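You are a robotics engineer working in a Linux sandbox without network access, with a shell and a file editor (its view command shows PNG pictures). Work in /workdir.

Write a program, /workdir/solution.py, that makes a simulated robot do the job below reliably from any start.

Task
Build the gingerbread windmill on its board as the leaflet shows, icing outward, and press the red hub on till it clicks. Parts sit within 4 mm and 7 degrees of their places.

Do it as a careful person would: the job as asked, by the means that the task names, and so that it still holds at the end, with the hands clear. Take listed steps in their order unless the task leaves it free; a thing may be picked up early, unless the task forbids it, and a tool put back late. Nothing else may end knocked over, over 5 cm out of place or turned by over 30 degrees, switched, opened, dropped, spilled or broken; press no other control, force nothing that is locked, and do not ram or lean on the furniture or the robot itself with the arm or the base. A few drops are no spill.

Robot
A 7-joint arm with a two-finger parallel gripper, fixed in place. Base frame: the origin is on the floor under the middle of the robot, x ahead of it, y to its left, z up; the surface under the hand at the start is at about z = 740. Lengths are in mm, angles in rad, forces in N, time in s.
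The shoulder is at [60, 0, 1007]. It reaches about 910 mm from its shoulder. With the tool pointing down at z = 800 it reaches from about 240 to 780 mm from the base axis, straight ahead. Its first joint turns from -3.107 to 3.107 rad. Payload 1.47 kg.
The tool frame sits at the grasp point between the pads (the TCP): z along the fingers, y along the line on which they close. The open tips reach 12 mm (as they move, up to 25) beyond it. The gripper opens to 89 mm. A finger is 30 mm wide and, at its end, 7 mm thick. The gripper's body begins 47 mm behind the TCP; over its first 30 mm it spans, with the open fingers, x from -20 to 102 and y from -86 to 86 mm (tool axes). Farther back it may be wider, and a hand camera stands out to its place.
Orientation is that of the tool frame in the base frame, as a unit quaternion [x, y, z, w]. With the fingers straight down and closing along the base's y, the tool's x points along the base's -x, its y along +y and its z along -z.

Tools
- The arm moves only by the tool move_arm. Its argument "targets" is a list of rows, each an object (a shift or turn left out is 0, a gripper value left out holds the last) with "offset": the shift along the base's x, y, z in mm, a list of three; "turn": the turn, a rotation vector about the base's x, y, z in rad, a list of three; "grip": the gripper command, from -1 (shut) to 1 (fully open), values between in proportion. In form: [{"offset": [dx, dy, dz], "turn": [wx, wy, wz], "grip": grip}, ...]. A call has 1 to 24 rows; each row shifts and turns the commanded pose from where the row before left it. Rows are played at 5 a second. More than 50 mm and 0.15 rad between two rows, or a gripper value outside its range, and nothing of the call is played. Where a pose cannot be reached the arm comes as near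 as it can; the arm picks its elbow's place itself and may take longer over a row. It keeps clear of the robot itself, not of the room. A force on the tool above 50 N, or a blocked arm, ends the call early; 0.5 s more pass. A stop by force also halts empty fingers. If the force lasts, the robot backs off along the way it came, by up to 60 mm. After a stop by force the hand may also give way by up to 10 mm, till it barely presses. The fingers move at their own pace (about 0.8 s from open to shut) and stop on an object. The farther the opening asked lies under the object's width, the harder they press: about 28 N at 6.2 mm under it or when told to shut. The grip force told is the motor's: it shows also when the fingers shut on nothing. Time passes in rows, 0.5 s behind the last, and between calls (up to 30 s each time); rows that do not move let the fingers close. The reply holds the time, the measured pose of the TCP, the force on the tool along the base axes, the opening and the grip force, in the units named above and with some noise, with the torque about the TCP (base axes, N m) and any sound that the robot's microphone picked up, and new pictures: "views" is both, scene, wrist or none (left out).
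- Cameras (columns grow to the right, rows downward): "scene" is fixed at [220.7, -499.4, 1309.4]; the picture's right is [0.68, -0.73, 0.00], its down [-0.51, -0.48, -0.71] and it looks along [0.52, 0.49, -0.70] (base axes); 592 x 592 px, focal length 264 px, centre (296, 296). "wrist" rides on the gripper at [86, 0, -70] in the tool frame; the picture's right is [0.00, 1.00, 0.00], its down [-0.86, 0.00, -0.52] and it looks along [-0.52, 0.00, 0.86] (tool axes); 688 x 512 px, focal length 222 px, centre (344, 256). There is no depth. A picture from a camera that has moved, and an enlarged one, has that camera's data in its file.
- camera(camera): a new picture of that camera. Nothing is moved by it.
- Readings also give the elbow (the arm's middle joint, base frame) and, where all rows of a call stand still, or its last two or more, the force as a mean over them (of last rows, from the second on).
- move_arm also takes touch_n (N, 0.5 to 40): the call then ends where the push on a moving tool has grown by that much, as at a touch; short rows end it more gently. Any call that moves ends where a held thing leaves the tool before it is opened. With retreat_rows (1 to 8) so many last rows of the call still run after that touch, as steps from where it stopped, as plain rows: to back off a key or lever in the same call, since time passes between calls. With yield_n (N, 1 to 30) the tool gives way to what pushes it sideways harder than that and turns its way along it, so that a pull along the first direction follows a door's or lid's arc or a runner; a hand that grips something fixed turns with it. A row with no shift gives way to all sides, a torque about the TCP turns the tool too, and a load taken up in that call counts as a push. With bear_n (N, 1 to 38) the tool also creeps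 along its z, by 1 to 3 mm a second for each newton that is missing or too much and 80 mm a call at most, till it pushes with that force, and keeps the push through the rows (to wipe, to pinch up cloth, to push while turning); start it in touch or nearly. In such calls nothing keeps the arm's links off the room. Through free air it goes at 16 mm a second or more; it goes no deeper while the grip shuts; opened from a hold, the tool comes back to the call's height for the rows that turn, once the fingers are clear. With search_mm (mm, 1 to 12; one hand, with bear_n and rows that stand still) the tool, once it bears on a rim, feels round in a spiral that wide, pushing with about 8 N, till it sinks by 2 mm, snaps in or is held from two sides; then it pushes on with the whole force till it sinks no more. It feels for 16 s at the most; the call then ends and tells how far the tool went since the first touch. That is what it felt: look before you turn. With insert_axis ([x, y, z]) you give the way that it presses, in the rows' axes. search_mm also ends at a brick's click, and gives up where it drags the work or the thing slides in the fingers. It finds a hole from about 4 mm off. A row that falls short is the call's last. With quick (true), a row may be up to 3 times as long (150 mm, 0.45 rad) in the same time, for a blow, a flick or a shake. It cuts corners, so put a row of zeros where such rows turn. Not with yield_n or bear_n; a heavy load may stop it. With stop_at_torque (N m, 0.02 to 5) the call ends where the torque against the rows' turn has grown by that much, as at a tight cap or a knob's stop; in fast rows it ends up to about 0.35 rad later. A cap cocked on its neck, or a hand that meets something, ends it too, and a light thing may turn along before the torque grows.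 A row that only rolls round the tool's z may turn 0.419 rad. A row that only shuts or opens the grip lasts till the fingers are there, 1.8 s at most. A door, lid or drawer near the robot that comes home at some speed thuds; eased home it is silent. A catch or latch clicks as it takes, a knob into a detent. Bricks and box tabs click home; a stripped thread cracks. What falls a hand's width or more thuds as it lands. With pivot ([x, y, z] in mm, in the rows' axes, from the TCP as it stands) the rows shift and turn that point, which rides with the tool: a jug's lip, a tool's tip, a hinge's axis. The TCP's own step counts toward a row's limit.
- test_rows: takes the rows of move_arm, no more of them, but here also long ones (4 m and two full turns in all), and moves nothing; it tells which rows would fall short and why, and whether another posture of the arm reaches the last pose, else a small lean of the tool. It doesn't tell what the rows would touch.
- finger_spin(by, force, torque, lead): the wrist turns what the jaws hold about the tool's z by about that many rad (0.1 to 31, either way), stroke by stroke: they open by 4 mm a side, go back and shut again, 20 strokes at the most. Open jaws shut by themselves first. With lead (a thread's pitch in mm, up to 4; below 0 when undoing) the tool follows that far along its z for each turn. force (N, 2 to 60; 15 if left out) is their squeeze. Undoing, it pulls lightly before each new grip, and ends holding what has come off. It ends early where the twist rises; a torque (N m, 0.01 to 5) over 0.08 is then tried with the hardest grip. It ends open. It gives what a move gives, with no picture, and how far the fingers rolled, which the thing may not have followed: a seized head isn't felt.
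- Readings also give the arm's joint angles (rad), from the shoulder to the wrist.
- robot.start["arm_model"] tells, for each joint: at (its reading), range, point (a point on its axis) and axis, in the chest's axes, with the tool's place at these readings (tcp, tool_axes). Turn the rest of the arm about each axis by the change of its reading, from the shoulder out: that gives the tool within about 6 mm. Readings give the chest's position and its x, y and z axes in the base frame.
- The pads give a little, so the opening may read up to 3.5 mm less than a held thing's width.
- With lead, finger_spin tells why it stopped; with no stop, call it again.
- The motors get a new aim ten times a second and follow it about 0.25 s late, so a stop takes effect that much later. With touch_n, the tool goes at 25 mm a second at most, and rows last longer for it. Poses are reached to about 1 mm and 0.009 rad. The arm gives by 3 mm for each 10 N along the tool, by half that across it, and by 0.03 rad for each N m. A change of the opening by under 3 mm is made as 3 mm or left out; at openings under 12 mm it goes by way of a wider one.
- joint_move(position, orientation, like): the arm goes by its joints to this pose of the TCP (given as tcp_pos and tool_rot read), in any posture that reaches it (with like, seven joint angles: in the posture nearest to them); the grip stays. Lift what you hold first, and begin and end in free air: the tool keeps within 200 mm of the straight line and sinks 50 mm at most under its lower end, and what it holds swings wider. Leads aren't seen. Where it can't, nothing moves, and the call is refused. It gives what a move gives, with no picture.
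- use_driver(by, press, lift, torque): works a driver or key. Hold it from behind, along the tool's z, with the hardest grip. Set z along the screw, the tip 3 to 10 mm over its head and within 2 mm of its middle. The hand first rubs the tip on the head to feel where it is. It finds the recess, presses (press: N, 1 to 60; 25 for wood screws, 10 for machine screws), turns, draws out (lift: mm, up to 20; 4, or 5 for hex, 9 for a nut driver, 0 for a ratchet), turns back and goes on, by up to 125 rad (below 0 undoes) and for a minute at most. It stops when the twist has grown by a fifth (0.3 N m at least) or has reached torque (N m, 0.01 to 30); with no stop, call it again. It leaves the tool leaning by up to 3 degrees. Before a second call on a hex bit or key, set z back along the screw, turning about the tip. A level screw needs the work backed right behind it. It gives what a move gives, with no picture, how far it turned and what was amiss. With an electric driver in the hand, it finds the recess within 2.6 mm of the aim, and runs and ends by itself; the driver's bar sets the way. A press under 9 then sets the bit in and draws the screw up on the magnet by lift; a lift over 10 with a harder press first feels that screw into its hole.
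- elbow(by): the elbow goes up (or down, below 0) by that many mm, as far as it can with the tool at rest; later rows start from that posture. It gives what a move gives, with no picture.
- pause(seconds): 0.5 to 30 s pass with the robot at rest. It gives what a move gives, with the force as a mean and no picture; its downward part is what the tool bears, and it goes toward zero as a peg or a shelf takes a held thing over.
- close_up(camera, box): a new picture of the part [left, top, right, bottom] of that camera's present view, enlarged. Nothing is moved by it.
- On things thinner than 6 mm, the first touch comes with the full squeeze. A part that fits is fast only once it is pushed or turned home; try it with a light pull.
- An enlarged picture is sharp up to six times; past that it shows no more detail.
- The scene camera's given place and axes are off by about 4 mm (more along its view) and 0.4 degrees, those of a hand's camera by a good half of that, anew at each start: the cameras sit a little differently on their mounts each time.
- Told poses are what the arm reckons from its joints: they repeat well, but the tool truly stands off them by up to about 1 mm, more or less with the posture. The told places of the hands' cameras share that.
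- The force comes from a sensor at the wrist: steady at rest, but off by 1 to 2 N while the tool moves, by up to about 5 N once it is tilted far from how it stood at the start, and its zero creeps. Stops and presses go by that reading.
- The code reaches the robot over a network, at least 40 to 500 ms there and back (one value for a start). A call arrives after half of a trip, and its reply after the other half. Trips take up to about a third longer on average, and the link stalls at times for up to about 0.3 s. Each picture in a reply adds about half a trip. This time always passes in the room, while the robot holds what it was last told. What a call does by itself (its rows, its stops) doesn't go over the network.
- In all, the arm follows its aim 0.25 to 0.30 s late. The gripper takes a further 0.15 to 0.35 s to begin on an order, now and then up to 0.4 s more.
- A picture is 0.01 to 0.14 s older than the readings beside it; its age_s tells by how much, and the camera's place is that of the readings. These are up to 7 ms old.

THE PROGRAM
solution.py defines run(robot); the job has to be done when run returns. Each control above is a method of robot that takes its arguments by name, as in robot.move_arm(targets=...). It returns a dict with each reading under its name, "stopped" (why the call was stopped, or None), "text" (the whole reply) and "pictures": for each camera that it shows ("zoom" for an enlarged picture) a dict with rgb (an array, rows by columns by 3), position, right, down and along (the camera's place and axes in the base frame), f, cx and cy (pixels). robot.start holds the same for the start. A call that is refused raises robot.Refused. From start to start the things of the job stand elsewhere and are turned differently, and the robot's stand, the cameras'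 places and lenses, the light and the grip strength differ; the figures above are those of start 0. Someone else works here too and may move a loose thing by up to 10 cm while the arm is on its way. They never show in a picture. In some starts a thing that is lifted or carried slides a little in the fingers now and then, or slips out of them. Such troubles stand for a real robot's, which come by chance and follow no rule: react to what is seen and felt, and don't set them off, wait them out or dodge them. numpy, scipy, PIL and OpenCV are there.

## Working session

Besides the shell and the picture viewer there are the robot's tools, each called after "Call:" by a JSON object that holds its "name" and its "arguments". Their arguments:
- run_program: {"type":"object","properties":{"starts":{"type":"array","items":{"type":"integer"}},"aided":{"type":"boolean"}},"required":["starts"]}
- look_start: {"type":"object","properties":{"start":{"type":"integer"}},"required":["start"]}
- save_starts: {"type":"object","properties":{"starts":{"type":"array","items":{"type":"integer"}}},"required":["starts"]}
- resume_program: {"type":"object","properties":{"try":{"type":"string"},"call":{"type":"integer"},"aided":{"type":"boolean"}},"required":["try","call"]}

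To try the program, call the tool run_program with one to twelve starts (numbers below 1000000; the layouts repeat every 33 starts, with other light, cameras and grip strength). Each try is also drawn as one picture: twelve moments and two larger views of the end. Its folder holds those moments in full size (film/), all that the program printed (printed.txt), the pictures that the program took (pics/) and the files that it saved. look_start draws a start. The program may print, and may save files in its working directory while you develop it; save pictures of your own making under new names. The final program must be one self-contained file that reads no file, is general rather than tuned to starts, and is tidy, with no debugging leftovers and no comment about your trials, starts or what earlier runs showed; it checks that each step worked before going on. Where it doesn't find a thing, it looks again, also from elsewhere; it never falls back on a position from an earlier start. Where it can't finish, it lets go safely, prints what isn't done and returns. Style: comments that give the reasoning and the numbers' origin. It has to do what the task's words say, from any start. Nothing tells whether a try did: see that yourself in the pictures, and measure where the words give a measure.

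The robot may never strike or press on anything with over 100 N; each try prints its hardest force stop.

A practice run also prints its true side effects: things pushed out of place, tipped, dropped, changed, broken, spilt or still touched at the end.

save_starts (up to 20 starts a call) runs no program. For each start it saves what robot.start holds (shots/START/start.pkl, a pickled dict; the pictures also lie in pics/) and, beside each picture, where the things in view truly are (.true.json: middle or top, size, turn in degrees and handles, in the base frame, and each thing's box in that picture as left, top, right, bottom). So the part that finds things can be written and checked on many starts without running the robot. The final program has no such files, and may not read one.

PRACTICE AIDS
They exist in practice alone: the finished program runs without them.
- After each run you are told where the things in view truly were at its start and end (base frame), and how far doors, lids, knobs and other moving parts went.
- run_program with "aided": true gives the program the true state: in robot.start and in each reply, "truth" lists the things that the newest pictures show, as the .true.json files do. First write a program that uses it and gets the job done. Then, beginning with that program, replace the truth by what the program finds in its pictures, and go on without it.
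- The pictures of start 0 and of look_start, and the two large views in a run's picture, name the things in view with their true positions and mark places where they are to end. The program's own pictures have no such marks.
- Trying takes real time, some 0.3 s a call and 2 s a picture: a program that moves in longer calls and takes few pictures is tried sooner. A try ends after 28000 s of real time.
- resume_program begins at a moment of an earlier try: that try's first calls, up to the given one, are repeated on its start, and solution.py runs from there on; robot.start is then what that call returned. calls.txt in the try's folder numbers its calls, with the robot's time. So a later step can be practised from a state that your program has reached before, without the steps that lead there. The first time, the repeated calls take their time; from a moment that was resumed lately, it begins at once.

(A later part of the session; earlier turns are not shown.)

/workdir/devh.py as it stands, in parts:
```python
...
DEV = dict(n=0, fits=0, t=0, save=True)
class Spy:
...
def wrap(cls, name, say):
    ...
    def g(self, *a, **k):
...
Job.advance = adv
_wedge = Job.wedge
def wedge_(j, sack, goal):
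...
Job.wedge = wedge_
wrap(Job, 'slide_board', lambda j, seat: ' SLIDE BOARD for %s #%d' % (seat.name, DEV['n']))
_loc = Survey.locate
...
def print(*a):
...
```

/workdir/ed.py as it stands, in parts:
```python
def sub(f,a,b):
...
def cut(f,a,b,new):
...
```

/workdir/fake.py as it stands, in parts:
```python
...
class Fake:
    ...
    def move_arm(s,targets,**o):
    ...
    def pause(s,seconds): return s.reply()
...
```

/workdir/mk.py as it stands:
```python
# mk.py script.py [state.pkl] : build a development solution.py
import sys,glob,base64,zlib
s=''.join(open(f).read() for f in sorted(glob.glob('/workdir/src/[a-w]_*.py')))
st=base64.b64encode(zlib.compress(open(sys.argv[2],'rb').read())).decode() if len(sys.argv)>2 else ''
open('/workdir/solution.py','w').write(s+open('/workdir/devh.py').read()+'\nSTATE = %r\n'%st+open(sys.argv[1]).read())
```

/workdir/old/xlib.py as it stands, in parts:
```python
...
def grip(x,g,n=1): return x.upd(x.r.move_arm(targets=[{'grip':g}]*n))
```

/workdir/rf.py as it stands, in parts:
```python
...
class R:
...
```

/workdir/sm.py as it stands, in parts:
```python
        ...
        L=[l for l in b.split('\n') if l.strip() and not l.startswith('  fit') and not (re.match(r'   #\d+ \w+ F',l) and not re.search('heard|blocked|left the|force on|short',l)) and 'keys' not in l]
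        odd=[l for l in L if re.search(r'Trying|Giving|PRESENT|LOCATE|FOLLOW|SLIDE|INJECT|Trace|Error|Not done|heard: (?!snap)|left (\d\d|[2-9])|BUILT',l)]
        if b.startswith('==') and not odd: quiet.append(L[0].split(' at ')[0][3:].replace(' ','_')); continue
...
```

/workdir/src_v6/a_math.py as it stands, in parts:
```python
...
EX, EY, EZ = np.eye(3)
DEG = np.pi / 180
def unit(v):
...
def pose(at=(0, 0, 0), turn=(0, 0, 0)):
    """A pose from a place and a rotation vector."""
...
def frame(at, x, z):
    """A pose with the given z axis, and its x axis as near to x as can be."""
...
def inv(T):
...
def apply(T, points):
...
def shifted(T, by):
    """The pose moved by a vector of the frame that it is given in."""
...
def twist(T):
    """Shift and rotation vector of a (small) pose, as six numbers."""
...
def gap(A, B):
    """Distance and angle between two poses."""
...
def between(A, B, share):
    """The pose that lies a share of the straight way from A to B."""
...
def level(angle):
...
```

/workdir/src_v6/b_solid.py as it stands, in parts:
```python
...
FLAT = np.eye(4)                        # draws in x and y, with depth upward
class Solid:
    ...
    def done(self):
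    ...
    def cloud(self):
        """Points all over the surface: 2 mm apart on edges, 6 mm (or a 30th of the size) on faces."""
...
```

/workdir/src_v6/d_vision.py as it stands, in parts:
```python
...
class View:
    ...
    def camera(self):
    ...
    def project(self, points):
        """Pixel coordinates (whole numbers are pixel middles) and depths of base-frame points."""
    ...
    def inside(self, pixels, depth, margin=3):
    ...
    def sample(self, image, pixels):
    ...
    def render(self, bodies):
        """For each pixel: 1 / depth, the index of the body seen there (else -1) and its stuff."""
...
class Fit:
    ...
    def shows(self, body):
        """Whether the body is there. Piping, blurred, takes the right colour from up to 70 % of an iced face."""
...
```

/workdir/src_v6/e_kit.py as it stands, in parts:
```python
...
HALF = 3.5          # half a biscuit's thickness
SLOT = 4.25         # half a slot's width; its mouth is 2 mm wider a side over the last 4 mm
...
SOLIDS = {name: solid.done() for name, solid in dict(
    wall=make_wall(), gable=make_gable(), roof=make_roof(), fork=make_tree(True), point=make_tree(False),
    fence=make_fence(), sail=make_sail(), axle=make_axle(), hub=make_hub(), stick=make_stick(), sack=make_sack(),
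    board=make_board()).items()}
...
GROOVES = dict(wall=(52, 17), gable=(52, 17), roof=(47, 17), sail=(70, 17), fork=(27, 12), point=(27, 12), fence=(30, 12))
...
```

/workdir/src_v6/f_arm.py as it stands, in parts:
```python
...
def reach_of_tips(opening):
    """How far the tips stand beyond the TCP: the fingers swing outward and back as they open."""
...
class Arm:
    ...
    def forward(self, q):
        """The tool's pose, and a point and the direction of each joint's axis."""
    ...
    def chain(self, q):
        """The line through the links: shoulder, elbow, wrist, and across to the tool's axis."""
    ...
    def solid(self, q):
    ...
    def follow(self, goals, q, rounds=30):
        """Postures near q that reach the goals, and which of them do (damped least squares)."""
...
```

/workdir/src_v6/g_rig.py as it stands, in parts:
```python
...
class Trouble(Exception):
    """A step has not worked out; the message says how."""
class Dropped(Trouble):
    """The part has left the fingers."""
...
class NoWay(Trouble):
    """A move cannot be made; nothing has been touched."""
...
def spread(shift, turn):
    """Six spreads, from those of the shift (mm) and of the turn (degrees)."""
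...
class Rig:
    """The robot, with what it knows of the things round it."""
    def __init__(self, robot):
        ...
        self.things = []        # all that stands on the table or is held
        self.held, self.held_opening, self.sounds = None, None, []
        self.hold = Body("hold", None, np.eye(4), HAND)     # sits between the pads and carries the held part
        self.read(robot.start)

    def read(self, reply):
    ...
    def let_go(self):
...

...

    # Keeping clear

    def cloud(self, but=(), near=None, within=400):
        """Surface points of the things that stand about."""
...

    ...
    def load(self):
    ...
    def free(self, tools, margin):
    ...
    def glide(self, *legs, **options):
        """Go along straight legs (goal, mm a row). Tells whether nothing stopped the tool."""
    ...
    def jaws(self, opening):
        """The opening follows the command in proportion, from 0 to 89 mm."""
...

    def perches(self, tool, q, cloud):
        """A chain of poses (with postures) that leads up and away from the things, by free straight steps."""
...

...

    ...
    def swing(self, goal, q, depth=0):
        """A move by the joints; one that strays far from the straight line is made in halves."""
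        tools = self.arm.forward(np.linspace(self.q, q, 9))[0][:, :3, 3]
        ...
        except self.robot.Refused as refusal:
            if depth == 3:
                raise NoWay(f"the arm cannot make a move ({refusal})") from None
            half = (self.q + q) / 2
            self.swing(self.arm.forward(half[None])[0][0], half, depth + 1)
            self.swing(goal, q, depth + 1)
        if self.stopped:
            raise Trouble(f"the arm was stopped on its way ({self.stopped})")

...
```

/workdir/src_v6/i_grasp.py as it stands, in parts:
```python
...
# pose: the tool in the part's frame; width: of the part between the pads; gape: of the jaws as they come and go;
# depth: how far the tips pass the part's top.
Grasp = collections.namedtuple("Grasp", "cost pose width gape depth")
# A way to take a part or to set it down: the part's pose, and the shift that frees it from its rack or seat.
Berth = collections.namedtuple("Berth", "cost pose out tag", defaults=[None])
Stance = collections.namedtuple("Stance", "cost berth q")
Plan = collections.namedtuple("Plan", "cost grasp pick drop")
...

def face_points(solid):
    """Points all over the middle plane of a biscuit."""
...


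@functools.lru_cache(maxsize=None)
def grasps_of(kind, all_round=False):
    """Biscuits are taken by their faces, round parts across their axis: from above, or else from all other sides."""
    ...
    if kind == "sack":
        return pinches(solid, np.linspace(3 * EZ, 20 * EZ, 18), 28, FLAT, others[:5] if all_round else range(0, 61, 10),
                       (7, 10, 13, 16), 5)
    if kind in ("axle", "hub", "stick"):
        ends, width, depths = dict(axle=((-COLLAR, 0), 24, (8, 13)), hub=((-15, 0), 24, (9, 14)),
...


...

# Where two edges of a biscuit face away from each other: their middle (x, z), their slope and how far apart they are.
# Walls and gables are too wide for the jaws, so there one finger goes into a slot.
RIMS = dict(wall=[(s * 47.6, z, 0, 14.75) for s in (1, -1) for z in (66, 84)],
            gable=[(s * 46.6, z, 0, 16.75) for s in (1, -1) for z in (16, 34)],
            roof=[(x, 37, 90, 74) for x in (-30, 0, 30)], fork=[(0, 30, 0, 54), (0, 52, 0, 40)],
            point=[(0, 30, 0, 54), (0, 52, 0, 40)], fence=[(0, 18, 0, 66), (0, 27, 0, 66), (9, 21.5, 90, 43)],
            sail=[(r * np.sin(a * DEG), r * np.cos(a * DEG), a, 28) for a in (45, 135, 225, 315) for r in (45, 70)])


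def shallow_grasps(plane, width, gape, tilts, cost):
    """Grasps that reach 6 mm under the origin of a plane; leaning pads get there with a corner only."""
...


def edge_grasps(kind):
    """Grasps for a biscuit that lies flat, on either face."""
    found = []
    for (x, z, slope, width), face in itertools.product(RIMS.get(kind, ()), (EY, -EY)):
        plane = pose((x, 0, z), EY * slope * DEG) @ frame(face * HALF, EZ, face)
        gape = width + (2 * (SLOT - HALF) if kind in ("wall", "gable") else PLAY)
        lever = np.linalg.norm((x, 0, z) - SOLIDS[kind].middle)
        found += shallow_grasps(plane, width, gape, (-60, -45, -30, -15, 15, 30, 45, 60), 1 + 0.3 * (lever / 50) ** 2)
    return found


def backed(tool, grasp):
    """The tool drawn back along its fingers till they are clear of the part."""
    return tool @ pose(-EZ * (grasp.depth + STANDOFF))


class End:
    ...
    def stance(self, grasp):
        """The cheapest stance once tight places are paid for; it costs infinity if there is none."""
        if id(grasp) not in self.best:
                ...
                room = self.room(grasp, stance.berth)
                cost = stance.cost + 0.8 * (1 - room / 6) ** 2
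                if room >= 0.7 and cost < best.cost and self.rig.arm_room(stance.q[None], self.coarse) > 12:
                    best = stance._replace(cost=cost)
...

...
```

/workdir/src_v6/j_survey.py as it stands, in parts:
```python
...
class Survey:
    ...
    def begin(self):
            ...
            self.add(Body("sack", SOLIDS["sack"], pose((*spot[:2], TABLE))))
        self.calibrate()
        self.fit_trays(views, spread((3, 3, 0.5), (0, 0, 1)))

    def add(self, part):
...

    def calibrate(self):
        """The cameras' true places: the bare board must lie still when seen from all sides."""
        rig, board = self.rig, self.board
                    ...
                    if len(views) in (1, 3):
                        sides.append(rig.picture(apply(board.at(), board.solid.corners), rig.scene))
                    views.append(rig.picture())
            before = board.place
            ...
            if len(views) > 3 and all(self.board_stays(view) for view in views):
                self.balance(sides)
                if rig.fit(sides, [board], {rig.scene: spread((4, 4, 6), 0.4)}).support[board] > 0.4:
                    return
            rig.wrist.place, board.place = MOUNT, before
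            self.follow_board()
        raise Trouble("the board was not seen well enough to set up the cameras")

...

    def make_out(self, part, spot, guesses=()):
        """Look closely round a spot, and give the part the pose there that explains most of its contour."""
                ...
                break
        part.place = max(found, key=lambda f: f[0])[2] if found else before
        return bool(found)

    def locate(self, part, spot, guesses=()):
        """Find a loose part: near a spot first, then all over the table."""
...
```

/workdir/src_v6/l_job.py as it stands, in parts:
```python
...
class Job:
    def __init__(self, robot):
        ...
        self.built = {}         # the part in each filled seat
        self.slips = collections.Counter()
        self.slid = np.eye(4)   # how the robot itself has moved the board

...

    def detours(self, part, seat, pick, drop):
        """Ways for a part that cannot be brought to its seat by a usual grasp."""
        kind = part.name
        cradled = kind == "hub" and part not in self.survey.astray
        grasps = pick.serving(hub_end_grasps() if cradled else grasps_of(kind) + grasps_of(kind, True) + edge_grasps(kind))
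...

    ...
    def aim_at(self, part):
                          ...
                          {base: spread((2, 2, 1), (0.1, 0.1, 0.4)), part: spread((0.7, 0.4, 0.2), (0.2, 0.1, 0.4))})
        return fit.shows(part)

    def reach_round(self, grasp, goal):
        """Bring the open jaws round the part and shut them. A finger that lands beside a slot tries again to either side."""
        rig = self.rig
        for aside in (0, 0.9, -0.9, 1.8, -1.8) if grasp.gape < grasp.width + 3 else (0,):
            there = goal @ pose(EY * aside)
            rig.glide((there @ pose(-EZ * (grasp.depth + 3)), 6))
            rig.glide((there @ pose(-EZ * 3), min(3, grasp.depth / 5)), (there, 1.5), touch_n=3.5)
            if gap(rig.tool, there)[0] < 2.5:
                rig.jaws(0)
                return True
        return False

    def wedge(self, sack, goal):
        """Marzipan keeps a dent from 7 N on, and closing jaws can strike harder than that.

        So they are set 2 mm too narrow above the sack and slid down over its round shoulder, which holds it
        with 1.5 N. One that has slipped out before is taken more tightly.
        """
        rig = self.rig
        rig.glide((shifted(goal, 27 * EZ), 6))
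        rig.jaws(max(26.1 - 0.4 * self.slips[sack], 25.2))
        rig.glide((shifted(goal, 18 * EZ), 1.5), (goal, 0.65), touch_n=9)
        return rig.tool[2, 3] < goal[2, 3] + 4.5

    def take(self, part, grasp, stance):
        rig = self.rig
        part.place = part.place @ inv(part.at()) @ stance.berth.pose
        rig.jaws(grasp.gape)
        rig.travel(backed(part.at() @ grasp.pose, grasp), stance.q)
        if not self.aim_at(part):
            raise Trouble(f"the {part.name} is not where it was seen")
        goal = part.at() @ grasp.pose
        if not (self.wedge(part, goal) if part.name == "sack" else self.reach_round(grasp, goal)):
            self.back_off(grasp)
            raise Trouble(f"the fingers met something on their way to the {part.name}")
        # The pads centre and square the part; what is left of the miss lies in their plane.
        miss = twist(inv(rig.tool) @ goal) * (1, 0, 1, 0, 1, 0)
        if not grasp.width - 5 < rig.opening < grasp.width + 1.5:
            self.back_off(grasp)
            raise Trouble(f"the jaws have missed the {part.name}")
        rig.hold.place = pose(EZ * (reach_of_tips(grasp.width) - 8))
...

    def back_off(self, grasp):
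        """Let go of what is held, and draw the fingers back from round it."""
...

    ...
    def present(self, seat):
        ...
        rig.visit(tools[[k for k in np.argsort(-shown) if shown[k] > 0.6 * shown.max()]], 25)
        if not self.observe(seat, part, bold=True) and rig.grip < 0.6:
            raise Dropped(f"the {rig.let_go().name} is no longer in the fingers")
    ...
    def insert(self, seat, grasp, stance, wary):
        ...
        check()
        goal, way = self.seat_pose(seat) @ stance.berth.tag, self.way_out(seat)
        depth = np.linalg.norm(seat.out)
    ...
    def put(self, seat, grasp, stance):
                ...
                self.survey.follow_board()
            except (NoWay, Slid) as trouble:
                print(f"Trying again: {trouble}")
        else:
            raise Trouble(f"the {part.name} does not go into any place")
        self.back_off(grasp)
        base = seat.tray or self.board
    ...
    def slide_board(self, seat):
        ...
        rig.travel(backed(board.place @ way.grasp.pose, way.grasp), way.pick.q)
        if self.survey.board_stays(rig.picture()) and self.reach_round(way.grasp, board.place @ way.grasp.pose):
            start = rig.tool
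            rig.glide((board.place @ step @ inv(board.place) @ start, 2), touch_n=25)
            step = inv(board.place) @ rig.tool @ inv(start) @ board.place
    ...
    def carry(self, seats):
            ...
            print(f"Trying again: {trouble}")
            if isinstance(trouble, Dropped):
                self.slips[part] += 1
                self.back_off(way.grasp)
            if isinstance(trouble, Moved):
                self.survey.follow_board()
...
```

```bash
cd /workdir && cat > e1.py <<'EOF'
from ed import *
# ---- grasps
sub('i_grasp.py','''# depth: how far the tips pass the part's top.
Grasp = collections.namedtuple("Grasp", "cost pose width gape depth")
# A way to take a part or to set it down: the part's pose, and the shift that frees it from its rack or seat.
Berth = collections.namedtuple("Berth", "cost pose out tag", defaults=[None])
''','''# depth: how far the tips pass the part's top; shut: the opening that is asked for, 0 for a full grip.
Grasp = collections.namedtuple("Grasp", "cost pose width gape depth shut", defaults=[0])
# A way to take a part or to set it down: its pose then, the shift that frees it from its rack or seat,
# and how that pose lies to the one in which it rests.
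Berth = collections.namedtuple("Berth", "cost pose out offset", defaults=[np.eye(4)])
''')
sub('i_grasp.py','''        return pinches(solid, np.linspace(3 * EZ, 20 * EZ, 18), 28, FLAT, others[:5] if all_round else range(0, 61, 10),
                       (7, 10, 13, 16), 5)
''','''        # Marzipan keeps a dent from 7 N on. It gives 1 mm for each newton, and a sack weighs a sixth of that.
        return [grasp._replace(shut=26.9) for grasp in pinches(
            solid, np.linspace(3 * EZ, 20 * EZ, 18), 28, FLAT, others[:5] if all_round else range(0, 61, 10), (7, 10, 13, 16), 5)]
''')
cut('i_grasp.py','# Where two edges of a biscuit face away','def shallow_grasps','''# Where two edges of a biscuit face away from each other: their middle (x, z), their slope and how far apart they are.
# Walls and gables are too wide for the jaws, so there the fingers go into the two slots, next to their roots.
RIMS = dict(wall=[(0, 59, 0, 63.5)], gable=[(0, 40.5, 0, 59.5)],
            roof=[(x, 37, 90, 74) for x in (0, -20, 20)], fork=[(0, 30, 0, 54), (0, 52, 0, 40)],
            point=[(0, 30, 0, 54), (0, 52, 0, 40)], fence=[(0, 18, 0, 66), (0, 27, 0, 66), (9, 21.5, 90, 43)],
            sail=[(r * np.sin(a * DEG), r * np.cos(a * DEG), a, 28) for a in (45, 135, 225, 315) for r in (38, 55)])


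''')
cut('i_grasp.py','def edge_grasps','def backed','''def edge_grasps(kind):
    """Grasps for a biscuit that lies flat, on either face.

    Edge to edge it is soft, and keeps a dent from 7 N on; asking for 1.7 mm less than its width gives 4 N.
    """
    found, slotted = [], kind in ("wall", "gable")
    for (x, z, slope, width), face in itertools.product(RIMS.get(kind, ()), (EY, -EY)):
        plane = pose((x, 0, z), EY * slope * DEG) @ frame(face * HALF, EZ, face)
        lever = np.linalg.norm((x, 0, z) - face_points(SOLIDS[kind]).mean(0))
        tilts = [side * tilt for tilt in (15, 30, 45, 60)[slotted:] for side in (1, -1)]
        found += [grasp._replace(shut=width - 1.7) for grasp in shallow_grasps(
            plane, width, width + (2 * (SLOT - HALF) if slotted else PLAY), tilts, 1 + 0.5 * (lever / 20) ** 2)]
    return found


''')
sub('i_grasp.py','def face_points(solid):','@functools.lru_cache(maxsize=None)\ndef face_points(solid):')
sub('i_grasp.py','''                cost = stance.cost + 0.8 * (1 - room / 6) ** 2
''','''                cost = stance.cost + 0.8 * (1 - room / 6) ** 2 + 2 * self.rig.failures(stance.berth.pose @ grasp.pose)
''')
sub('i_grasp.py','"""The cheapest stance once tight places are paid for; it costs infinity if there is none."""','"""The cheapest stance once tight places and past failures are paid for; it costs infinity if there is none."""')
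# ---- rig
sub('g_rig.py','''        self.held, self.held_opening, self.sounds = None, None, []
''','''        self.held, self.held_opening, self.sounds = None, None, []
        self.failed = []        # poses of the tool that have come to nothing
''')
sub('g_rig.py','''    # Keeping clear

''','''    def failures(self, tool):
        """How often something went wrong with the tool in much this pose."""
        return sum(shift < 25 and turn < 20 * DEG for shift, turn in (gap(tool, T) for T in self.failed))

    # Keeping clear

''')
sub('g_rig.py','''    def perches(self''','''    def squeeze(self):
        """The grip force, as a mean of three readings; a single one is some 0.3 N off."""
        forces = [self.grip]
        for _ in range(2):
            self.read(self.robot.pause(seconds=0.5))
            forces.append(self.grip)
        return np.mean(forces)

    def perches(self''')
sub('g_rig.py','''            if depth == 3:
                raise NoWay(f"the arm cannot make a move ({refusal})") from None
            half = (self.q + q) / 2
            self.swing(self.arm.forward(half[None])[0][0], half, depth + 1)
            self.swing(goal, q, depth + 1)
''','''            if depth < 3:
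                half = (self.q + q) / 2
                self.swing(self.arm.forward(half[None])[0][0], half, depth + 1)
                self.swing(goal, q, depth + 1)
            elif stray > 10 or not self.glide((goal, 25)) or gap(self.tool, goal)[0] > 5:
                raise NoWay(f"the arm cannot make a move ({refusal})") from None
''')
sub('g_rig.py','''"""A move by the joints; one that strays far from the straight line is made in halves."""''','''"""A move by the joints. One that is refused or strays far from the straight line is made in halves,
        and in the end by straight rows."""''')
# ---- job
cut('l_job.py','    def reach_round(self','    def back_off','''    def reach_round(self, grasp, goal):
        """Bring the open jaws round the part. Fingers that land beside their slots try again to either side."""
        rig = self.rig
        for aside in (0, 0.9, -0.9, 1.8, -1.8) if grasp.gape < grasp.width + 3 else (0,):
            there = goal @ pose(EY * aside)
            rig.glide((there @ pose(-EZ * (grasp.depth + 3)), 6))
            rig.glide((there @ pose(-EZ * 3), min(3, grasp.depth / 5)), (there, 1.5), touch_n=3.5)
            if gap(rig.tool, there)[0] < 2.5:
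                return True
        return False

    def close_on(self, grasp, least):
        """Shut the jaws, and tell whether they hold something.

        Jaws that come from afar strike soft things too hard, so a gentle grip comes in the smallest steps
        that they make, of just over 3 mm. It is tightened till it presses with the least force asked for.
        """
        rig = self.rig
        if not grasp.shut:
            rig.jaws(0)
            return grasp.width - 5 < rig.opening < grasp.width + 1.5
        for opening in np.arange(grasp.shut + 3.2, rig.opening - 3, 3.2)[::-1]:
            rig.jaws(opening)
        for shut in grasp.shut - np.array([0, 0.5, 1.0]):
            rig.jaws(shut)
            if rig.squeeze() > least:
                return True
            rig.jaws(shut + 3.2)
        return False

    def take(self, part, grasp, stance):
        rig, berth = self.rig, stance.berth
        part.place = part.place @ inv(part.at()) @ berth.pose @ inv(berth.offset)
        rig.jaws(grasp.gape)
        rig.travel(backed(berth.pose @ grasp.pose, grasp), stance.q)
        if not self.aim_at(part):
            raise Trouble(f"the {part.name} is not as it was seen")
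        goal = part.at() @ berth.offset @ grasp.pose
        if not self.reach_round(grasp, goal):
            self.back_off(grasp)
            raise Trouble(f"the fingers met something on their way to the {part.name}")
        if not self.close_on(grasp, 0.5 if part.name == "sack" else 2.5):
            self.back_off(grasp)
            raise Trouble(f"the jaws have missed the {part.name}")
        # The pads centre and square the part; what is left of the miss lies in their plane.
        miss = twist(inv(rig.tool) @ goal) * (1, 0, 1, 0, 1, 0)
        rig.hold.place = pose(EZ * (reach_of_tips(grasp.width) - 8))
        part.place, part.parent = inv(rig.hold.place) @ pose(miss[:3], miss[3:]) @ inv(grasp.pose), rig.hold
        rig.held, rig.held_opening = part, rig.opening
        if not rig.glide((shifted(rig.tool, berth.out), 4), touch_n=8):
            rig.glide((goal, 4), touch_n=3)
            self.back_off(grasp)
            raise Trouble(f"the {part.name} does not come out")

''')
sub('l_job.py','stance.berth.tag','stance.berth.offset')
sub('l_job.py','''        self.slips = collections.Counter()
''','')
sub('l_job.py','''        if not self.observe(seat, part, bold=True) and rig.grip < 0.6:''','''        if not self.observe(seat, part, bold=True) and rig.squeeze() < 0.4:''')
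sub('l_job.py','''        if self.survey.board_stays(rig.picture()) and self.reach_round(way.grasp, board.place @ way.grasp.pose):
''','''        if self.survey.board_stays(rig.picture()) and self.reach_round(way.grasp, board.place @ way.grasp.pose):
            rig.jaws(0)
''')
sub('l_job.py','''            if isinstance(trouble, Dropped):
                self.slips[part] += 1
                self.back_off(way.grasp)
''','''            if not isinstance(trouble, (Dropped, Moved)):
                rig.failed.append(way.pick.berth.pose @ way.grasp.pose)
            if isinstance(trouble, NoWay):
                return
            if isinstance(trouble, Dropped):
                self.back_off(way.grasp)
''')
sub('l_job.py','''            except (NoWay, Slid) as trouble:
                print(f"Trying again: {trouble}")
''','''            except (NoWay, Slid) as trouble:
                print(f"Trying again: {trouble}")
                if isinstance(trouble, NoWay):
                    self.rig.failed.append(stance.berth.pose @ grasp.pose)
''')
sub('l_job.py','''    def detours(self, part, seat, pick, drop):
        """Ways for a part that cannot be brought to its seat by a usual grasp."""
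        kind = part.name
''','''    def by_leaning(self, part, seat, drop):
        """A groove lets a biscuit lean by 5 degrees, so jaws that open wider can tip one toward the robot as they shut."""
        at, leans = part.at(), [pose(turn=EX * side * 4 * DEG) for side in (1, -1)]
        pick = End(self.rig, [Berth(0, at @ lean, 30 * (at @ lean)[:3, 2], lean) for lean in leans], [part])
        grasps = pick.serving([grasp._replace(gape=grasp.width + 24) for grasp in grasps_of(part.name)])
        direct = plan(grasps, pick, drop)
        return [(direct.cost, part, seat, direct)] if direct.grasp or not grasps else self.by_way_of_a_rest(part, grasps, pick, drop)

    def detours(self, part, seat, pick, drop):
        """Ways for a part that cannot be brought to its seat by a usual grasp."""
        kind = part.name
        if kind in GROOVES and part not in self.survey.astray:
            if options := [option for option in self.by_leaning(part, seat, drop) if np.isfinite(option[0])]:
                return options
''')
# ---- hub's hole
sub('j_survey.py','''    def make_out(self''','''    def turn_hole(self, hub, views):
        """The hub's outline is the same from either end, but its hole is a third darker than the face round it.

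        Turns the hub's model the way that the pictures show, and tells whether that was needed.
        """
        ring = np.array([level(angle * DEG)[[0, 2, 1]] for angle in range(0, 360, 30)])
        other_end, votes = pose(-16 * EY, EZ * np.pi), 0
        for view, (end, sign) in itertools.product(views, ((np.eye(4), 1), (other_end, -1))):
            at = hub.at(view.tool) @ end
            facing = unit(view.camera()[:3, 3] - at[:3, 3]) @ at[:3, 1]
            pixels, depth = view.project(apply(at, np.array([2.5 * ring, 8 * ring])))
            near = view.render([thing for thing in self.rig.hiding(view) if thing is not hub])[0]
            if facing > 0.3 and np.mean(view.inside(pixels, depth) & (view.sample(near, pixels) * depth < 1)) > 0.75:
                hole, face = np.median(view.sample(view.rgb, pixels).sum(-1), 1)
                votes += sign * facing * np.clip(0.85 - hole / face, -0.15, 0.15)
        if votes < -0.03:
            hub.place = hub.place @ other_end
        return votes < -0.03

    def make_out(self''')
sub('j_survey.py','''        part.place = max(found, key=lambda f: f[0])[2] if found else before
''','''        part.place = max(found, key=lambda f: f[0])[2] if found else before
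        if found and part.name == "hub":
            self.turn_hole(part, views)
''')
# ---- scene camera on board and trays
sub('j_survey.py','''        self.calibrate()
        self.fit_trays(views, spread((3, 3, 0.5), (0, 0, 1)))
''','''        self.calibrate(views)
''')
sub('j_survey.py','''    def calibrate(self):
        """The cameras' true places: the bare board must lie still when seen from all sides."""''','''    def calibrate(self, overview):
        """The cameras' true places: the bare board must lie still when the wrist camera sees it from all sides,
        and the scene camera must see the board and the trays where that one does."""''')
sub('j_survey.py','''                        sides.append(rig.picture(apply(board.at(), board.solid.corners), rig.scene))
''','''                        sides += [rig.picture(apply(t.at(), t.solid.corners), rig.scene) for t in [board] + self.trays]
''')
sub('j_survey.py','''                self.balance(sides)
                if rig.fit(sides, [board], {rig.scene: spread((4, 4, 6), 0.4)}).support[board] > 0.4:
''','''                self.balance(sides)
                self.fit_trays(overview, spread((3, 3, 0.5), (0, 0, 1)))
                known = [board] + [thing for tray in self.trays for thing in self.riders(tray)]
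                if rig.fit(sides, known, {rig.scene: spread((4, 4, 6), 0.4)}).support[board] > 0.4:
''')
s=open('devh.py').read()
i=s.index('_wedge = Job.wedge'); j=s.index("wrap(Job, 'slide_board'")
s=s[:i]+'''_co = Job.close_on
def co_(j, g, least):
    r = _co(j, g, least)
    if g.shut: print('   gentle %.1f open %.1f grip %.1f %s' % (g.shut, j.rig.opening, j.rig.grip, r))
    return r
Job.close_on = co_
'''+s[j:]
open('devh.py','w').write(s)
EOF
python3 e1.py; cat fake.py | head -40; cat t9.py; ls runs/036_start55 | tr '\n' ' ' | cut -c1-600; grep -n "LOCATE\|found at\|== \| take\| put" runs/036_start55/printed.txt | cut -c1-150 | sed -n 14,50p
```

```text
# kinematic stand-in for offline checks of planning and travel
from lib import *
import sys,traceback
class Refused(Exception): pass
class Fake:
    Refused=Refused
    def __init__(s,i):
        s.start=start(i); s.arm=Arm(s.start); s.arm.low[:]=np.array(s.start['arm_model']['range'])[:,0]; s.arm.high[:]=np.array(s.start['arm_model']['range'])[:,1]; s.arm.low[3]=.42
        s.q=np.array(s.start['joint angles']); s.T=s.arm.forward(s.q[None])[0][0]; s.open=89; s.width=0; s.n=0; s.job=None
    def reply(s):
        s.n+=1
        return dict(tcp_pos=s.T[:3,3].tolist(),tool_rot=Rotation.from_matrix(s.T[:3,:3]).as_quat().tolist(),opening=s.open,ft_force=[0,0,0],finger_force=9,torque=[0,0,0],stopped=None,text='',**{'joint angles':s.q.tolist()})
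    def move_arm(s,targets,**o):
        for r in targets:
            T=s.T.copy(); T[:3,3]+=r.get('offset',0); T[:3,:3]=pose(turn=r.get('turn',(0,0,0)))[:3,:3]@T[:3,:3]
            q,ok=s.arm.follow(T[None],s.q[None].copy())
            if not ok[0]: print('    FALLS SHORT',q[0])
            s.q,s.T=q[0],T
            if 'grip' in r: s.open=max((r['grip']+1)*44.5,s.width-1)
        return s.reply()
    def joint_move(s,position,orientation,like=None):
        s.T=pose(position,Rotation.from_quat(orientation).as_rotvec()); s.q=np.array(like); return s.reply()
    def pause(s,seconds): return s.reply()
def world(i):
    job=Job(Fake(i)); B,tr,sk=true_layout(i); sv=job.survey; job.rig.robot.job=job
    sv.board=Body('board',SOLIDS['board'],B); sv.trays=[Body('tray',TRAYS[k],tr[k]) for k in (0,1)]
    sv.parts=[Body(n,SOLIDS[n],rack_pose(PACKING[k],n),sv.trays[k]) for k in (0,1) for n in PACKING[k]]
    sv.parts+=[Body('sack',SOLIDS['sack'],pose((*q['centre'][:2],q['centre'][2]-19)) if q['tilt']<45 else frame(np.r_[q['centre'][:2],754.1]-19*level(q['yaw']*DEG+np.pi/2),EZ,level(q['yaw']*DEG+np.pi/2))) for q in sk]
    job.rig.things=[sv.board]+sv.trays+sv.parts
    L=pickle.load(open('/workdir/leaflets.pkl','rb')) if os.path.exists('/workdir/leaflets.pkl') else {}
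    d=(B[:3,3]-job.rig.arm.shoulder)*(1,1,0); h=heading(d)
    job.leaflet=sv.leaflet=Body('leaflet',LEAFLET,L[i%33] if i%33 in L and i%33!=19 else pose(B[:3,3]+level(h)*230-6*EZ,EZ*(h-np.pi/2))); job.rig.things.append(sv.leaflet)
    return job
def tilt(T): return np.degrees(np.arccos(np.clip(-T[2,2],-1,1)))
# plan-only check: python3 t9.py [-pMM] [-v] layouts
from fake import *
V='-v' in sys.argv; pull=[float(a[2:]) for a in sys.argv if a.startswith('-p')]
for i in (int(a) for a in sys.argv[1:] if a[0]!='-'):
    job=world(i); rig=job.rig; t0=time.time(); out=[]
    if pull: job.board.place=shifted(job.board.place,-pull[0]*unit((job.board.place[:3,3]-rig.arm.shoulder)*(1,1,0)))
    for step in STEPS:
        while seats:=[s for s in step if s.name not in job.built]:
            t=time.time()
            try:
                part,seat,w=job.choose(seats)
                if V: print(i,'%-12s cost %.2f (g %.2f p %.2f d %.2f) at'%(seat.name,w.cost,w.grasp.cost,w.pick.cost,w.drop.cost),w.grasp.pose[:3,3],'depth %.0f tilt %.0f %.0f'%(w.grasp.depth,tilt(w.pick.berth.pose@w.grasp.pose),tilt(w.drop.berth.pose@w.grasp.pose)),'%.1fs'%(time.time()-t))
                if w.cost>2.2 or (seat.tray and seat.kind!='hub'): out.append('%s %s %.1f'%(seat.kind,seat.name[:4],w.cost))
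            except OutOfReach as e:
                p=job.better_place(e.args[0]); st=inv(job.board.place)@p; job.slid=job.slid@st; job.board.place=p; out.append('SLIDE for %s %s'%(e.args[0].name,twist(st)[[0,1,5]])); continue
            except Trouble as e:
                seat=max(seats,key=lambda s:gap(job.seat_pose(s),pose(rig.arm.shoulder))[0]); part=[p for p in job.survey.parts if p.name==seat.kind and p not in job.built.values()][0]
                out.append('!! %s'%seat.name)
            part.place,part.parent=seat.pose,seat.tray or job.board
            if not seat.tray: job.built[seat.name]=part
    print(i,'%.0fs'%(time.time()-t0),'; '.join(out),flush=True)
calls.txt film film.png fit001.jpg fit001.pkl fit002.jpg fit002.pkl fit003.jpg fit003.pkl fit006.jpg fit006.pkl fit007.jpg fit007.pkl fit010.jpg fit010.pkl fit011.jpg fit011.pkl fit012.jpg fit012.pkl fit013.jpg fit013.pkl fit014.jpg fit014.pkl fit015.jpg fit015.pkl fit016.jpg fit016.pkl fit017.jpg fit017.pkl fit018.jpg fit018.pkl fit019.jpg fit019.pkl fit020.jpg fit020.pkl fit021.jpg fit021.pkl fit022.jpg fit022.pkl fit023.jpg fit023.pkl fit024.jpg fit024.pkl fit025.jpg fit025.pkl fit026.jpg fit026.pkl fit027.jpg fit027.pkl fit028.jpg fit028.pkl fit029.jpg fit029.pkl fit030.jpg fit030.pkl fit0
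81: take axle w24 g 0.15 at [ -0.   -18.    16.76] depth 20 cost 0.19 tilt 9 q [-0.97  0.45  0.06  2.07  0.2   0.55  1.94]
83: put axle cost 0.22 tilt 0 q [-0.32  0.17  0.    2.07  0.    0.91 -2.12]
101:== sail at call 206 t 389
102: take sail w7 g 0.23 at [20.02  0.   41.18] depth 35 cost 0.01 tilt 15 q [ 0.27  0.58 -0.05  1.54 -0.21  1.16 -0.95]
104: put sail cost 0.03 tilt 15 q [-0.25  0.24 -0.02  1.88 -0.13  1.26 -0.44]
122:== hub at call 236 t 437
123: take hub w16 g 0.00 at [ 0.  -8.  26.5] depth 10 cost 0.39 tilt 0 q [-1.    0.79  0.    1.42  0.    0.94  0.44]
125: put rest cost 0.01 tilt 20 q [-0.77  0.86  0.12  1.35  0.26  0.71  2.13]
162: LOCATE hub near [ 643. -418.  774.] #264
184:   found at [ 646. -418.  776.] y [-0.1   0.99  0.04] z [-0.11 -0.05  0.99] tray
185:== hub at call 276 t 521
186: take hub w24 g 1.05 at [ -0.   -24.    15.76] depth 21 cost 1.23 tilt 7 q [-0.69  1.17  0.04  0.74  0.08  1.18  0.77]
188: put hub cost 0.61 tilt 20 q [-0.3  -0.05  0.02  2.46  0.37  0.44 -2.39]
333:== hub at call 376 t 694
334: take hub w24 g 0.35 at [ -0.   -20.92  14.96] depth 20 cost 0.27 tilt 10 q [0.3  0.82 0.06 1.39 0.14 0.83 2.12]
336: put hub cost 0.08 tilt 23 q [-0.27 -0.07 -0.    2.54 -0.03  0.27 -2.01]
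475:== hub at call 477 t 861
476: take hub w24 g 0.35 at [ -0.   -20.92  14.96] depth 20 cost 0.30 tilt 11 q [0.3  0.82 0.06 1.39 0.14 0.82 2.12]
478: put hub cost 0.09 tilt 23 q [-0.27 -0.07 -0.    2.54 -0.03  0.27 -2.01]
641:== hub at call 578 t 1034
642: take hub w24 g 0.35 at [ -0.   -20.92  14.96] depth 20 cost 0.30 tilt 11 q [0.3  0.82 0.06 1.39 0.14 0.82 2.12]
644: put hub cost 0.10 tilt 23 q [-0.27 -0.07 -0.    2.54 -0.02  0.27 -2.03]
783:== hub at call 679 t 1201
784: take hub w24 g 0.35 at [ -0.   -20.92  14.96] depth 20 cost 0.30 tilt 11 q [0.3  0.82 0.06 1.39 0.14 0.82 2.11]
786: put hub cost 0.11 tilt 23 q [-0.27 -0.07 -0.    2.54 -0.01  0.28 -2.04]
```

```bash
cd /workdir && python3 - <<'EOF'
from ed import *
sub('l_job.py','''        return fit.shows(part)

    def reach_round''','''        return fit.shows(part) and not (part.name == "hub" and self.survey.turn_hole(part, [view]))

    def reach_round''')
EOF
cat > t20.py <<'EOF'
from rf import *
import glob,types,sys
src=open('src/j_survey.py').read()
for d in sys.argv[1:]:
  for f in sorted(glob.glob(d+'/fit*.pkl')):
    D=pickle.load(open(f,'rb')); names=[D['bodies'][i][0] for i in D['free']]
    seen0=D['bodies'][D['seen'][0]][0]
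    if 'hub' not in names or not (len(D['views']) in (1,4)): continue
    r=R(f); hub=r.by['hub']; r.fit()
    sv=types.SimpleNamespace(rig=types.SimpleNamespace(hiding=lambda v:r.things+v.robot))
    ring = np.array([level(angle * DEG)[[0, 2, 1]] for angle in range(0, 360, 30)]); out=[]
    for view,(end,sign) in itertools.product(r.views,((np.eye(4),1),(pose(-16*EY,EZ*np.pi),-1))):
        at=hub.at(view.tool)@end; facing=unit(view.camera()[:3,3]-at[:3,3])@at[:3,1]
        if facing>0.2:
            px,dep=view.project(apply(at,np.array([2.5*ring,8*ring]))); h,fc=np.median(view.sample(view.rgb,px).sum(-1),1)
            near=view.render([t for t in r.things+view.robot if t is not hub])[0]
            out.append('%+d f%.2f r%.2f v%.1f'%(sign,facing,h/fc,np.mean(view.inside(px,dep)&(view.sample(near,px)*dep<1))))
    print(f[5:],'sup %.2f'%r.f.support[hub],Survey.turn_hole(sv,hub,r.views),out)
EOF
python3 t20.py runs/036_start55 runs/036_start35 runs/036_start58 2>&1 | head -40; python3 t9.py 8 25 3
```

```text
036_start55/fit098.pkl sup 0.83 False []
036_start55/fit132.pkl sup 0.43 True ['+1 f0.88 r1.13 v1.0', '+1 f1.00 r1.22 v1.0', '+1 f0.84 r1.29 v1.0', '+1 f0.68 r1.06 v1.0']
036_start55/fit160.pkl sup 0.97 True ['-1 f0.63 r0.36 v1.0']
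036_start55/fit288.pkl sup 0.84 True ['-1 f0.74 r0.29 v1.0']
036_start55/fit410.pkl sup 0.86 True ['-1 f0.74 r0.28 v1.0']
036_start55/fit556.pkl sup 0.89 True ['-1 f0.73 r0.31 v1.0']
036_start55/fit678.pkl sup 0.88 True ['-1 f0.73 r0.30 v1.0']
036_start35/fit105.pkl sup 0.75 False []
036_start35/fit127.pkl sup 0.74 False ['-1 f0.72 r1.11 v1.0']
036_start58/fit106.pkl sup 0.82 False []
036_start58/fit128.pkl sup 0.97 False ['-1 f0.73 r1.06 v1.0']
8 90s 
25 81s SLIDE for back gable [ -5.65 -44.64  -0.26]; gable back 2.5
3 61s 
```

```bash
cd /workdir; python3 - <<'EOF'
from tl import *
T=truth(0)
for t in T[:3]+[t for t in T if 'gable' in t['name']][:1]: print(t)
print([t['name'] for t in T])
for i in (0,1,2,33,35): 
    try: print(i,start(i)['tcp_pos'],start(i)['pictures']['scene']['position'])
    except Exception as e: print(i,e)
EOF
cat tl.py; grep -n "turn_hole" src/*.py
```

```text
{'name': 'iced windmill board', 'centre': [455.0, 43.0, 750.0], 'size': [300.0, 220.0, 21.0], 'yaw': 91.0, 'tilt': 0, 'foot_top_z': [740.0, 761.0], 'box': [184, 169, 361, 277]}
{'name': 'gingerbread wall', 'centre': [473.0, 494.0, 798.0], 'size': [110.0, 7.0, 100.0], 'yaw': -90.0, 'tilt': 0, 'foot_top_z': [748.0, 848.0], 'box': [483, 236, 586, 268]}
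{'name': 'gingerbread gable', 'centre': [557.0, 508.0, 823.0], 'size': [133.0, 7.0, 150.0], 'yaw': -90.0, 'tilt': 0, 'foot_top_z': [748.0, 898.0], 'box': [476, 272, 573, 328]}
{'name': 'gingerbread gable', 'centre': [557.0, 508.0, 823.0], 'size': [133.0, 7.0, 150.0], 'yaw': -90.0, 'tilt': 0, 'foot_top_z': [748.0, 898.0], 'box': [476, 272, 573, 328]}
['iced windmill board', 'gingerbread wall', 'gingerbread gable', 'gingerbread roof', 'forked gingerbread tree', 'pointed gingerbread tree', 'gingerbread fence', 'marzipan sack', 'gingerbread wall', 'gingerbread gable', 'gingerbread roof', 'forked gingerbread tree', 'pointed gingerbread tree', 'gingerbread fence', 'marzipan sack', 'gingerbread sail cross']
0 [363.5, 161.9, 1072.1] [ 220.7 -499.4 1309.4]
1 [372.9, 119.0, 1046.7] [ 220.3  649.7 1469.1]
2 [100.5, 420.7, 1082.2] [ 400.3 -649.  1469.6]
33 [306.8, -328.5, 982.9] [ 220.7  499.5 1309.3]
35 [Errno 2] No such file or directory: '/workdir/shots/35/start.pkl'
import json,pickle,numpy as np
def truth(i):
    T={}
    for c in ('scene','wrist'):
        for t in json.load(open(f'/workdir/shots/{i}/pics/000_{c}.true.json'))['things']:
            T[(t['name'],tuple(t['centre']))]=t
    return list(T.values())
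def start(i): return pickle.load(open(f'/workdir/shots/{i}/start.pkl','rb'))
src/j_survey.py:176:    def turn_hole(self, hub, views):
src/j_survey.py:211:            self.turn_hole(part, views)
src/l_job.py:161:        return fit.shows(part) and not (part.name == "hub" and self.survey.turn_hole(part, [view]))
```

```bash
cd /workdir && cat > mk2.py <<'EOF'
# mk2.py "start:kinds[:dropkinds]" ... : build a dev solution that does only some steps, with injected drops
import sys,subprocess,pickle,os
from tl import start
P=[]
for a in sys.argv[1:]:
    if a.endswith('.pkl'): continue
    n,k,*d=a.split(':'); P.append((start(int(n))['tcp_pos'] if n!='*' else [0,0,0],k.split(','),(d[0] if d else k).split(',')))
open('s7_.py','w').write('PLAN = %r\nSEED = %d\n'%([(list(map(float,p)),k,d) for p,k,d in P],int(os.environ.get('SEED',0)))+open('s7.py').read())
subprocess.run(['python3','mk.py','s7_.py']+[a for a in sys.argv[1:] if a.endswith('.pkl')])
EOF
cat > s7.py <<'EOF'
NAMES = dict(wall='wall', gable='gable', roof='roof', fork='forked', point='pointed', fence='fence', sail='sail', axle='axle', hub='hub', stick='stick', sack='sack')
def tell_truth(job, part):
    if 'truth' not in DEV['start']: return
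    c = apply(part.at(job.rig.tool), part.solid.middle); T = [t for t in DEV.get('truth', []) if NAMES[part.name] in t['name'] and 'board' not in t['name']]
    if T:
        t = min(T, key=lambda t: np.linalg.norm(t['centre'] - c)); print('   TRUE', t['centre'], t['size'], 'yaw', t['yaw'], 'tilt', t['tilt'], t['foot_top_z'], 'est', c.round())
def script(job, whole):
    rig = job.rig
    _, kinds, drops = min(PLAN, key=lambda p: np.linalg.norm(np.subtract(p[0], DEV['start']['tcp_pos'])))
    rnd = np.random.default_rng(int(abs(rig.tool[0, 3]) * 10) + SEED); done = collections.Counter()
    pic = Rig.view
    def view(s, *a):
        if DEV.get('last') and DEV['last'].get('truth'): DEV['truth'] = DEV['last']['truth']
        return pic(s, *a)
    Rig.view = view
    loc = Survey.locate
    def loc2(s, p, *a):
        try: loc(s, p, *a)
        finally: tell_truth(job, p)
    Survey.locate = loc2
    put = Job.put
    def put2(j, seat, g, st):
        p = rig.held
        if (p.name in drops or 'all' in drops) and not done[p] and not (seat.tray and p.name == 'hub' and rnd.random() < .5):
            done[p] += 1; way = rnd.uniform(0, 260)
            goal = shifted(st.berth.pose, st.berth.out) @ g.pose; chain = rig.perches(rig.tool, rig.q, rig.cloud()[::3])
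            n = min(int(way / 45), len(chain) - 1, 3); rig.follow(chain[1:n + 1])
            if way > 180:
                T = shifted(rig.tool, unit((goal - rig.tool)[:3, 3] * (1, 1, 0)) * rnd.uniform(20, 200))
                if rig.free([between(rig.tool, T, s) for s in (.3, .6, 1)], 10): rig.glide((T, 25))
            print(' INJECT drop', p.name, apply(p.at(rig.tool), p.solid.middle).round()); w = rig.opening
            rig.robot.move_arm(targets=[dict(grip=(w + 12) / 44.5 - 1)] + [{}] * 4); rig.jaws(0)
            raise Dropped('the %s (still between the fingers?)' % rig.let_go().name)
        put(j, seat, g, st); tell_truth(job, p)
    Job.put = put2
    job.survey.begin()
    global STEPS
    ALL = STEPS
    for step in ALL:
        if step[0].kind in kinds or 'all' in kinds:
            STEPS = [step]
            try: job.build()
            except Trouble as e:
                print('Giving up:', e); job.withdraw()
            except Exception:
                print('\n'.join(l for l in traceback.format_exc().split('\n') if '~~' not in l and '^^' not in l)[-900:]); job.withdraw()
    job.withdraw()
EOF
sed -i 's/|Not done|heard/|Not done|gentle|heard/' sm.py; python3 mk2.py 0:wall,gable 3:fork,point,fence
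```

```text
(no output)
```

Call:
{"name": "run_program", "arguments": {"starts": [0,3], "aided": true}}

```text
start 0: the program ran to its end; ended at 777 s after 378 calls; force stops 0; side effects: gm gable0 is still touched; picture: runs/041_start0/film.png
truly, at the start (base frame, mm): iced windmill board middle [455.0, 43.0, 750.0], turned 91.0 degrees; gingerbread wall middle [473.0, 494.0, 798.0], turned -90.0 degrees; gingerbread gable middle [557.0, 508.0, 823.0], turned -90.0 degrees; gingerbread roof middle [473.0, 344.0, 785.0], turned -90.0 degrees; forked gingerbread tree middle [387.0, 519.0, 784.0], turned -90.0 degrees; pointed gingerbread tree middle [388.0, 419.0, 794.0], turned -90.0 degrees; gingerbread fence middle [388.0, 319.0, 769.0], turned -90.0 degrees; marzipan sack middle [680.0, 412.0, 759.0], turned -41.0 degrees; gingerbread wall middle [610.0, -320.0, 798.0], turned -114.0 degrees; gingerbread gable middle [546.0, -461.0, 823.0], turned -114.0 degrees; gingerbread roof middle [469.0, -426.0, 785.0], turned -114.0 degrees; forked gingerbread tree middle [530.0, -290.0, 784.0], turned -114.0 degrees; pointed gingerbread tree middle [383.0, -410.0, 794.0], turned -114.0 degrees; gingerbread fence middle [314.0, -367.0, 769.0], turned -114.0 degrees; marzipan sack middle [255.0, 220.0, 759.0], turned -117.0 degrees; gingerbread sail cross middle [558.0, 342.0, 822.0], turned -90.0 degrees
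truly, at the end (base frame, mm): iced windmill board middle [455.0, 43.0, 750.0], turned 91.0 degrees; gingerbread wall middle [426.0, 123.0, 764.0], turned -180.0 degrees; gingerbread gable middle [206.0, 58.0, 815.0], turned 1.0 degrees; gingerbread roof middle [473.0, 344.0, 785.0], turned -90.0 degrees; forked gingerbread tree middle [387.0, 519.0, 784.0], turned -90.0 degrees; pointed gingerbread tree middle [388.0, 419.0, 794.0], turned -90.0 degrees; gingerbread fence middle [388.0, 319.0, 769.0], turned -90.0 degrees; marzipan sack middle [680.0, 412.0, 759.0], turned -41.0 degrees; gingerbread wall middle [426.0, 9.0, 804.0], turned 1.0 degrees; gingerbread gable middle [704.0, -109.0, 793.0], turned 119.0 degrees; gingerbread roof middle [460.0, -432.0, 785.0], turned -116.0 degrees; forked gingerbread tree middle [528.0, -295.0, 784.0], turned -116.0 degrees; pointed gingerbread tree middle [375.0, -413.0, 794.0], turned -116.0 degrees; gingerbread fence middle [307.0, -369.0, 769.0], turned -116.0 degrees; marzipan sack middle [255.0, 220.0, 759.0], turned -117.0 degrees; gingerbread sail cross middle [556.0, 318.0, 829.0], turned -92.0 degrees
in: the gable slipped out of the fingers
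Trying again: the gable slipped out of the fingers
Trying again: the gable may have slid in the fingers
Trying again: the gable may have slid in the fingers
Trying again: the gable is not seen where it was set down
Giving up: the gable sits too badly in the fingers to be set down
END call 377 t 777.1

start 3: the program ran to its end; ended at 508 s after 285 calls; force stops 0; side effects: none; picture: runs/041_start3/film.png
truly, at the start (base frame, mm): iced windmill board middle [356.0, 452.0, 750.0], turned -143.0 degrees; gingerbread wall middle [88.0, 718.0, 798.0], turned -45.0 degrees; gingerbread gable middle [139.0, 787.0, 823.0], turned -45.0 degrees; gingerbread roof middle [194.0, 612.0, 785.0], turned -45.0 degrees; forked gingerbread tree middle [11.0, 675.0, 784.0], turned -45.0 degrees; pointed gingerbread tree middle [81.0, 605.0, 794.0], turned -45.0 degrees; gingerbread fence middle [152.0, 534.0, 769.0], turned -45.0 degrees; marzipan sack middle [-77.0, 703.0, 759.0], turned 7.0 degrees; gingerbread wall middle [648.0, 296.0, 798.0], turned -53.0 degrees; gingerbread gable middle [742.0, 173.0, 823.0], turned -53.0 degrees; gingerbread roof middle [674.0, 122.0, 785.0], turned -53.0 degrees; forked gingerbread tree middle [584.0, 241.0, 784.0], turned -53.0 degrees; pointed gingerbread tree middle [619.0, 54.0, 794.0], turned -53.0 degrees; gingerbread fence middle [549.0, 14.0, 769.0], turned -53.0 degrees; marzipan sack middle [72.0, 803.0, 767.0], turned 37.0 degrees; gingerbread sail cross middle [257.0, 670.0, 822.0], turned -45.0 degrees
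truly, at the end (base frame, mm): iced windmill board middle [356.0, 452.0, 750.0], turned -143.0 degrees; gingerbread wall middle [88.0, 718.0, 798.0], turned -45.0 degrees; gingerbread gable middle [139.0, 787.0, 823.0], turned -45.0 degrees; gingerbread roof middle [194.0, 612.0, 785.0], turned -45.0 degrees; forked gingerbread tree middle [470.0, 482.0, 790.0], turned 37.0 degrees; pointed gingerbread tree middle [81.0, 605.0, 794.0], turned -45.0 degrees; gingerbread fence middle [393.0, 574.0, 775.0], turned -144.0 degrees; marzipan sack middle [-77.0, 703.0, 759.0], turned 7.0 degrees; gingerbread wall middle [648.0, 296.0, 798.0], turned -53.0 degrees; gingerbread gable middle [742.0, 172.0, 823.0], turned -53.0 degrees; gingerbread roof middle [674.0, 121.0, 785.0], turned -53.0 degrees; forked gingerbread tree middle [535.0, 217.0, 751.0], turned -54.0 degrees; pointed gingerbread tree middle [618.0, 54.0, 794.0], turned -53.0 degrees; gingerbread fence middle [229.0, 450.0, 775.0], turned -143.0 degrees; marzipan sack middle [72.0, 803.0, 767.0], turned 37.0 degrees; gingerbread sail cross middle [257.0, 670.0, 822.0], turned -45.0 degrees
p: the arm has no way to bring the right fork to its place
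e 2433, in g
    return f(self, *a, **k)
  File "solution.py", line 1925, in choose
    seats = sorted(seats, key=lambda seat: -gap(self.seat_pose(seat), pose(self.rig.arm.shoulder))[0])
  File "solution.py", line 1925, in <lambda>
    seats = sorted(seats, key=lambda seat: -gap(self.seat_pose(seat), pose(self.rig.arm.shoulder))[0])
  File "solution.py", line 1823, in seat_pose
    real = np.vstack([apply(self.built[a].at(), contacts(seat.name, a)) for a in seat.anchors])
KeyError: 'right fork'

Trying again: the fence slipped out of the fingers
Trying again: the fence slipped out of the fingers
END call 285 t 508.3
```

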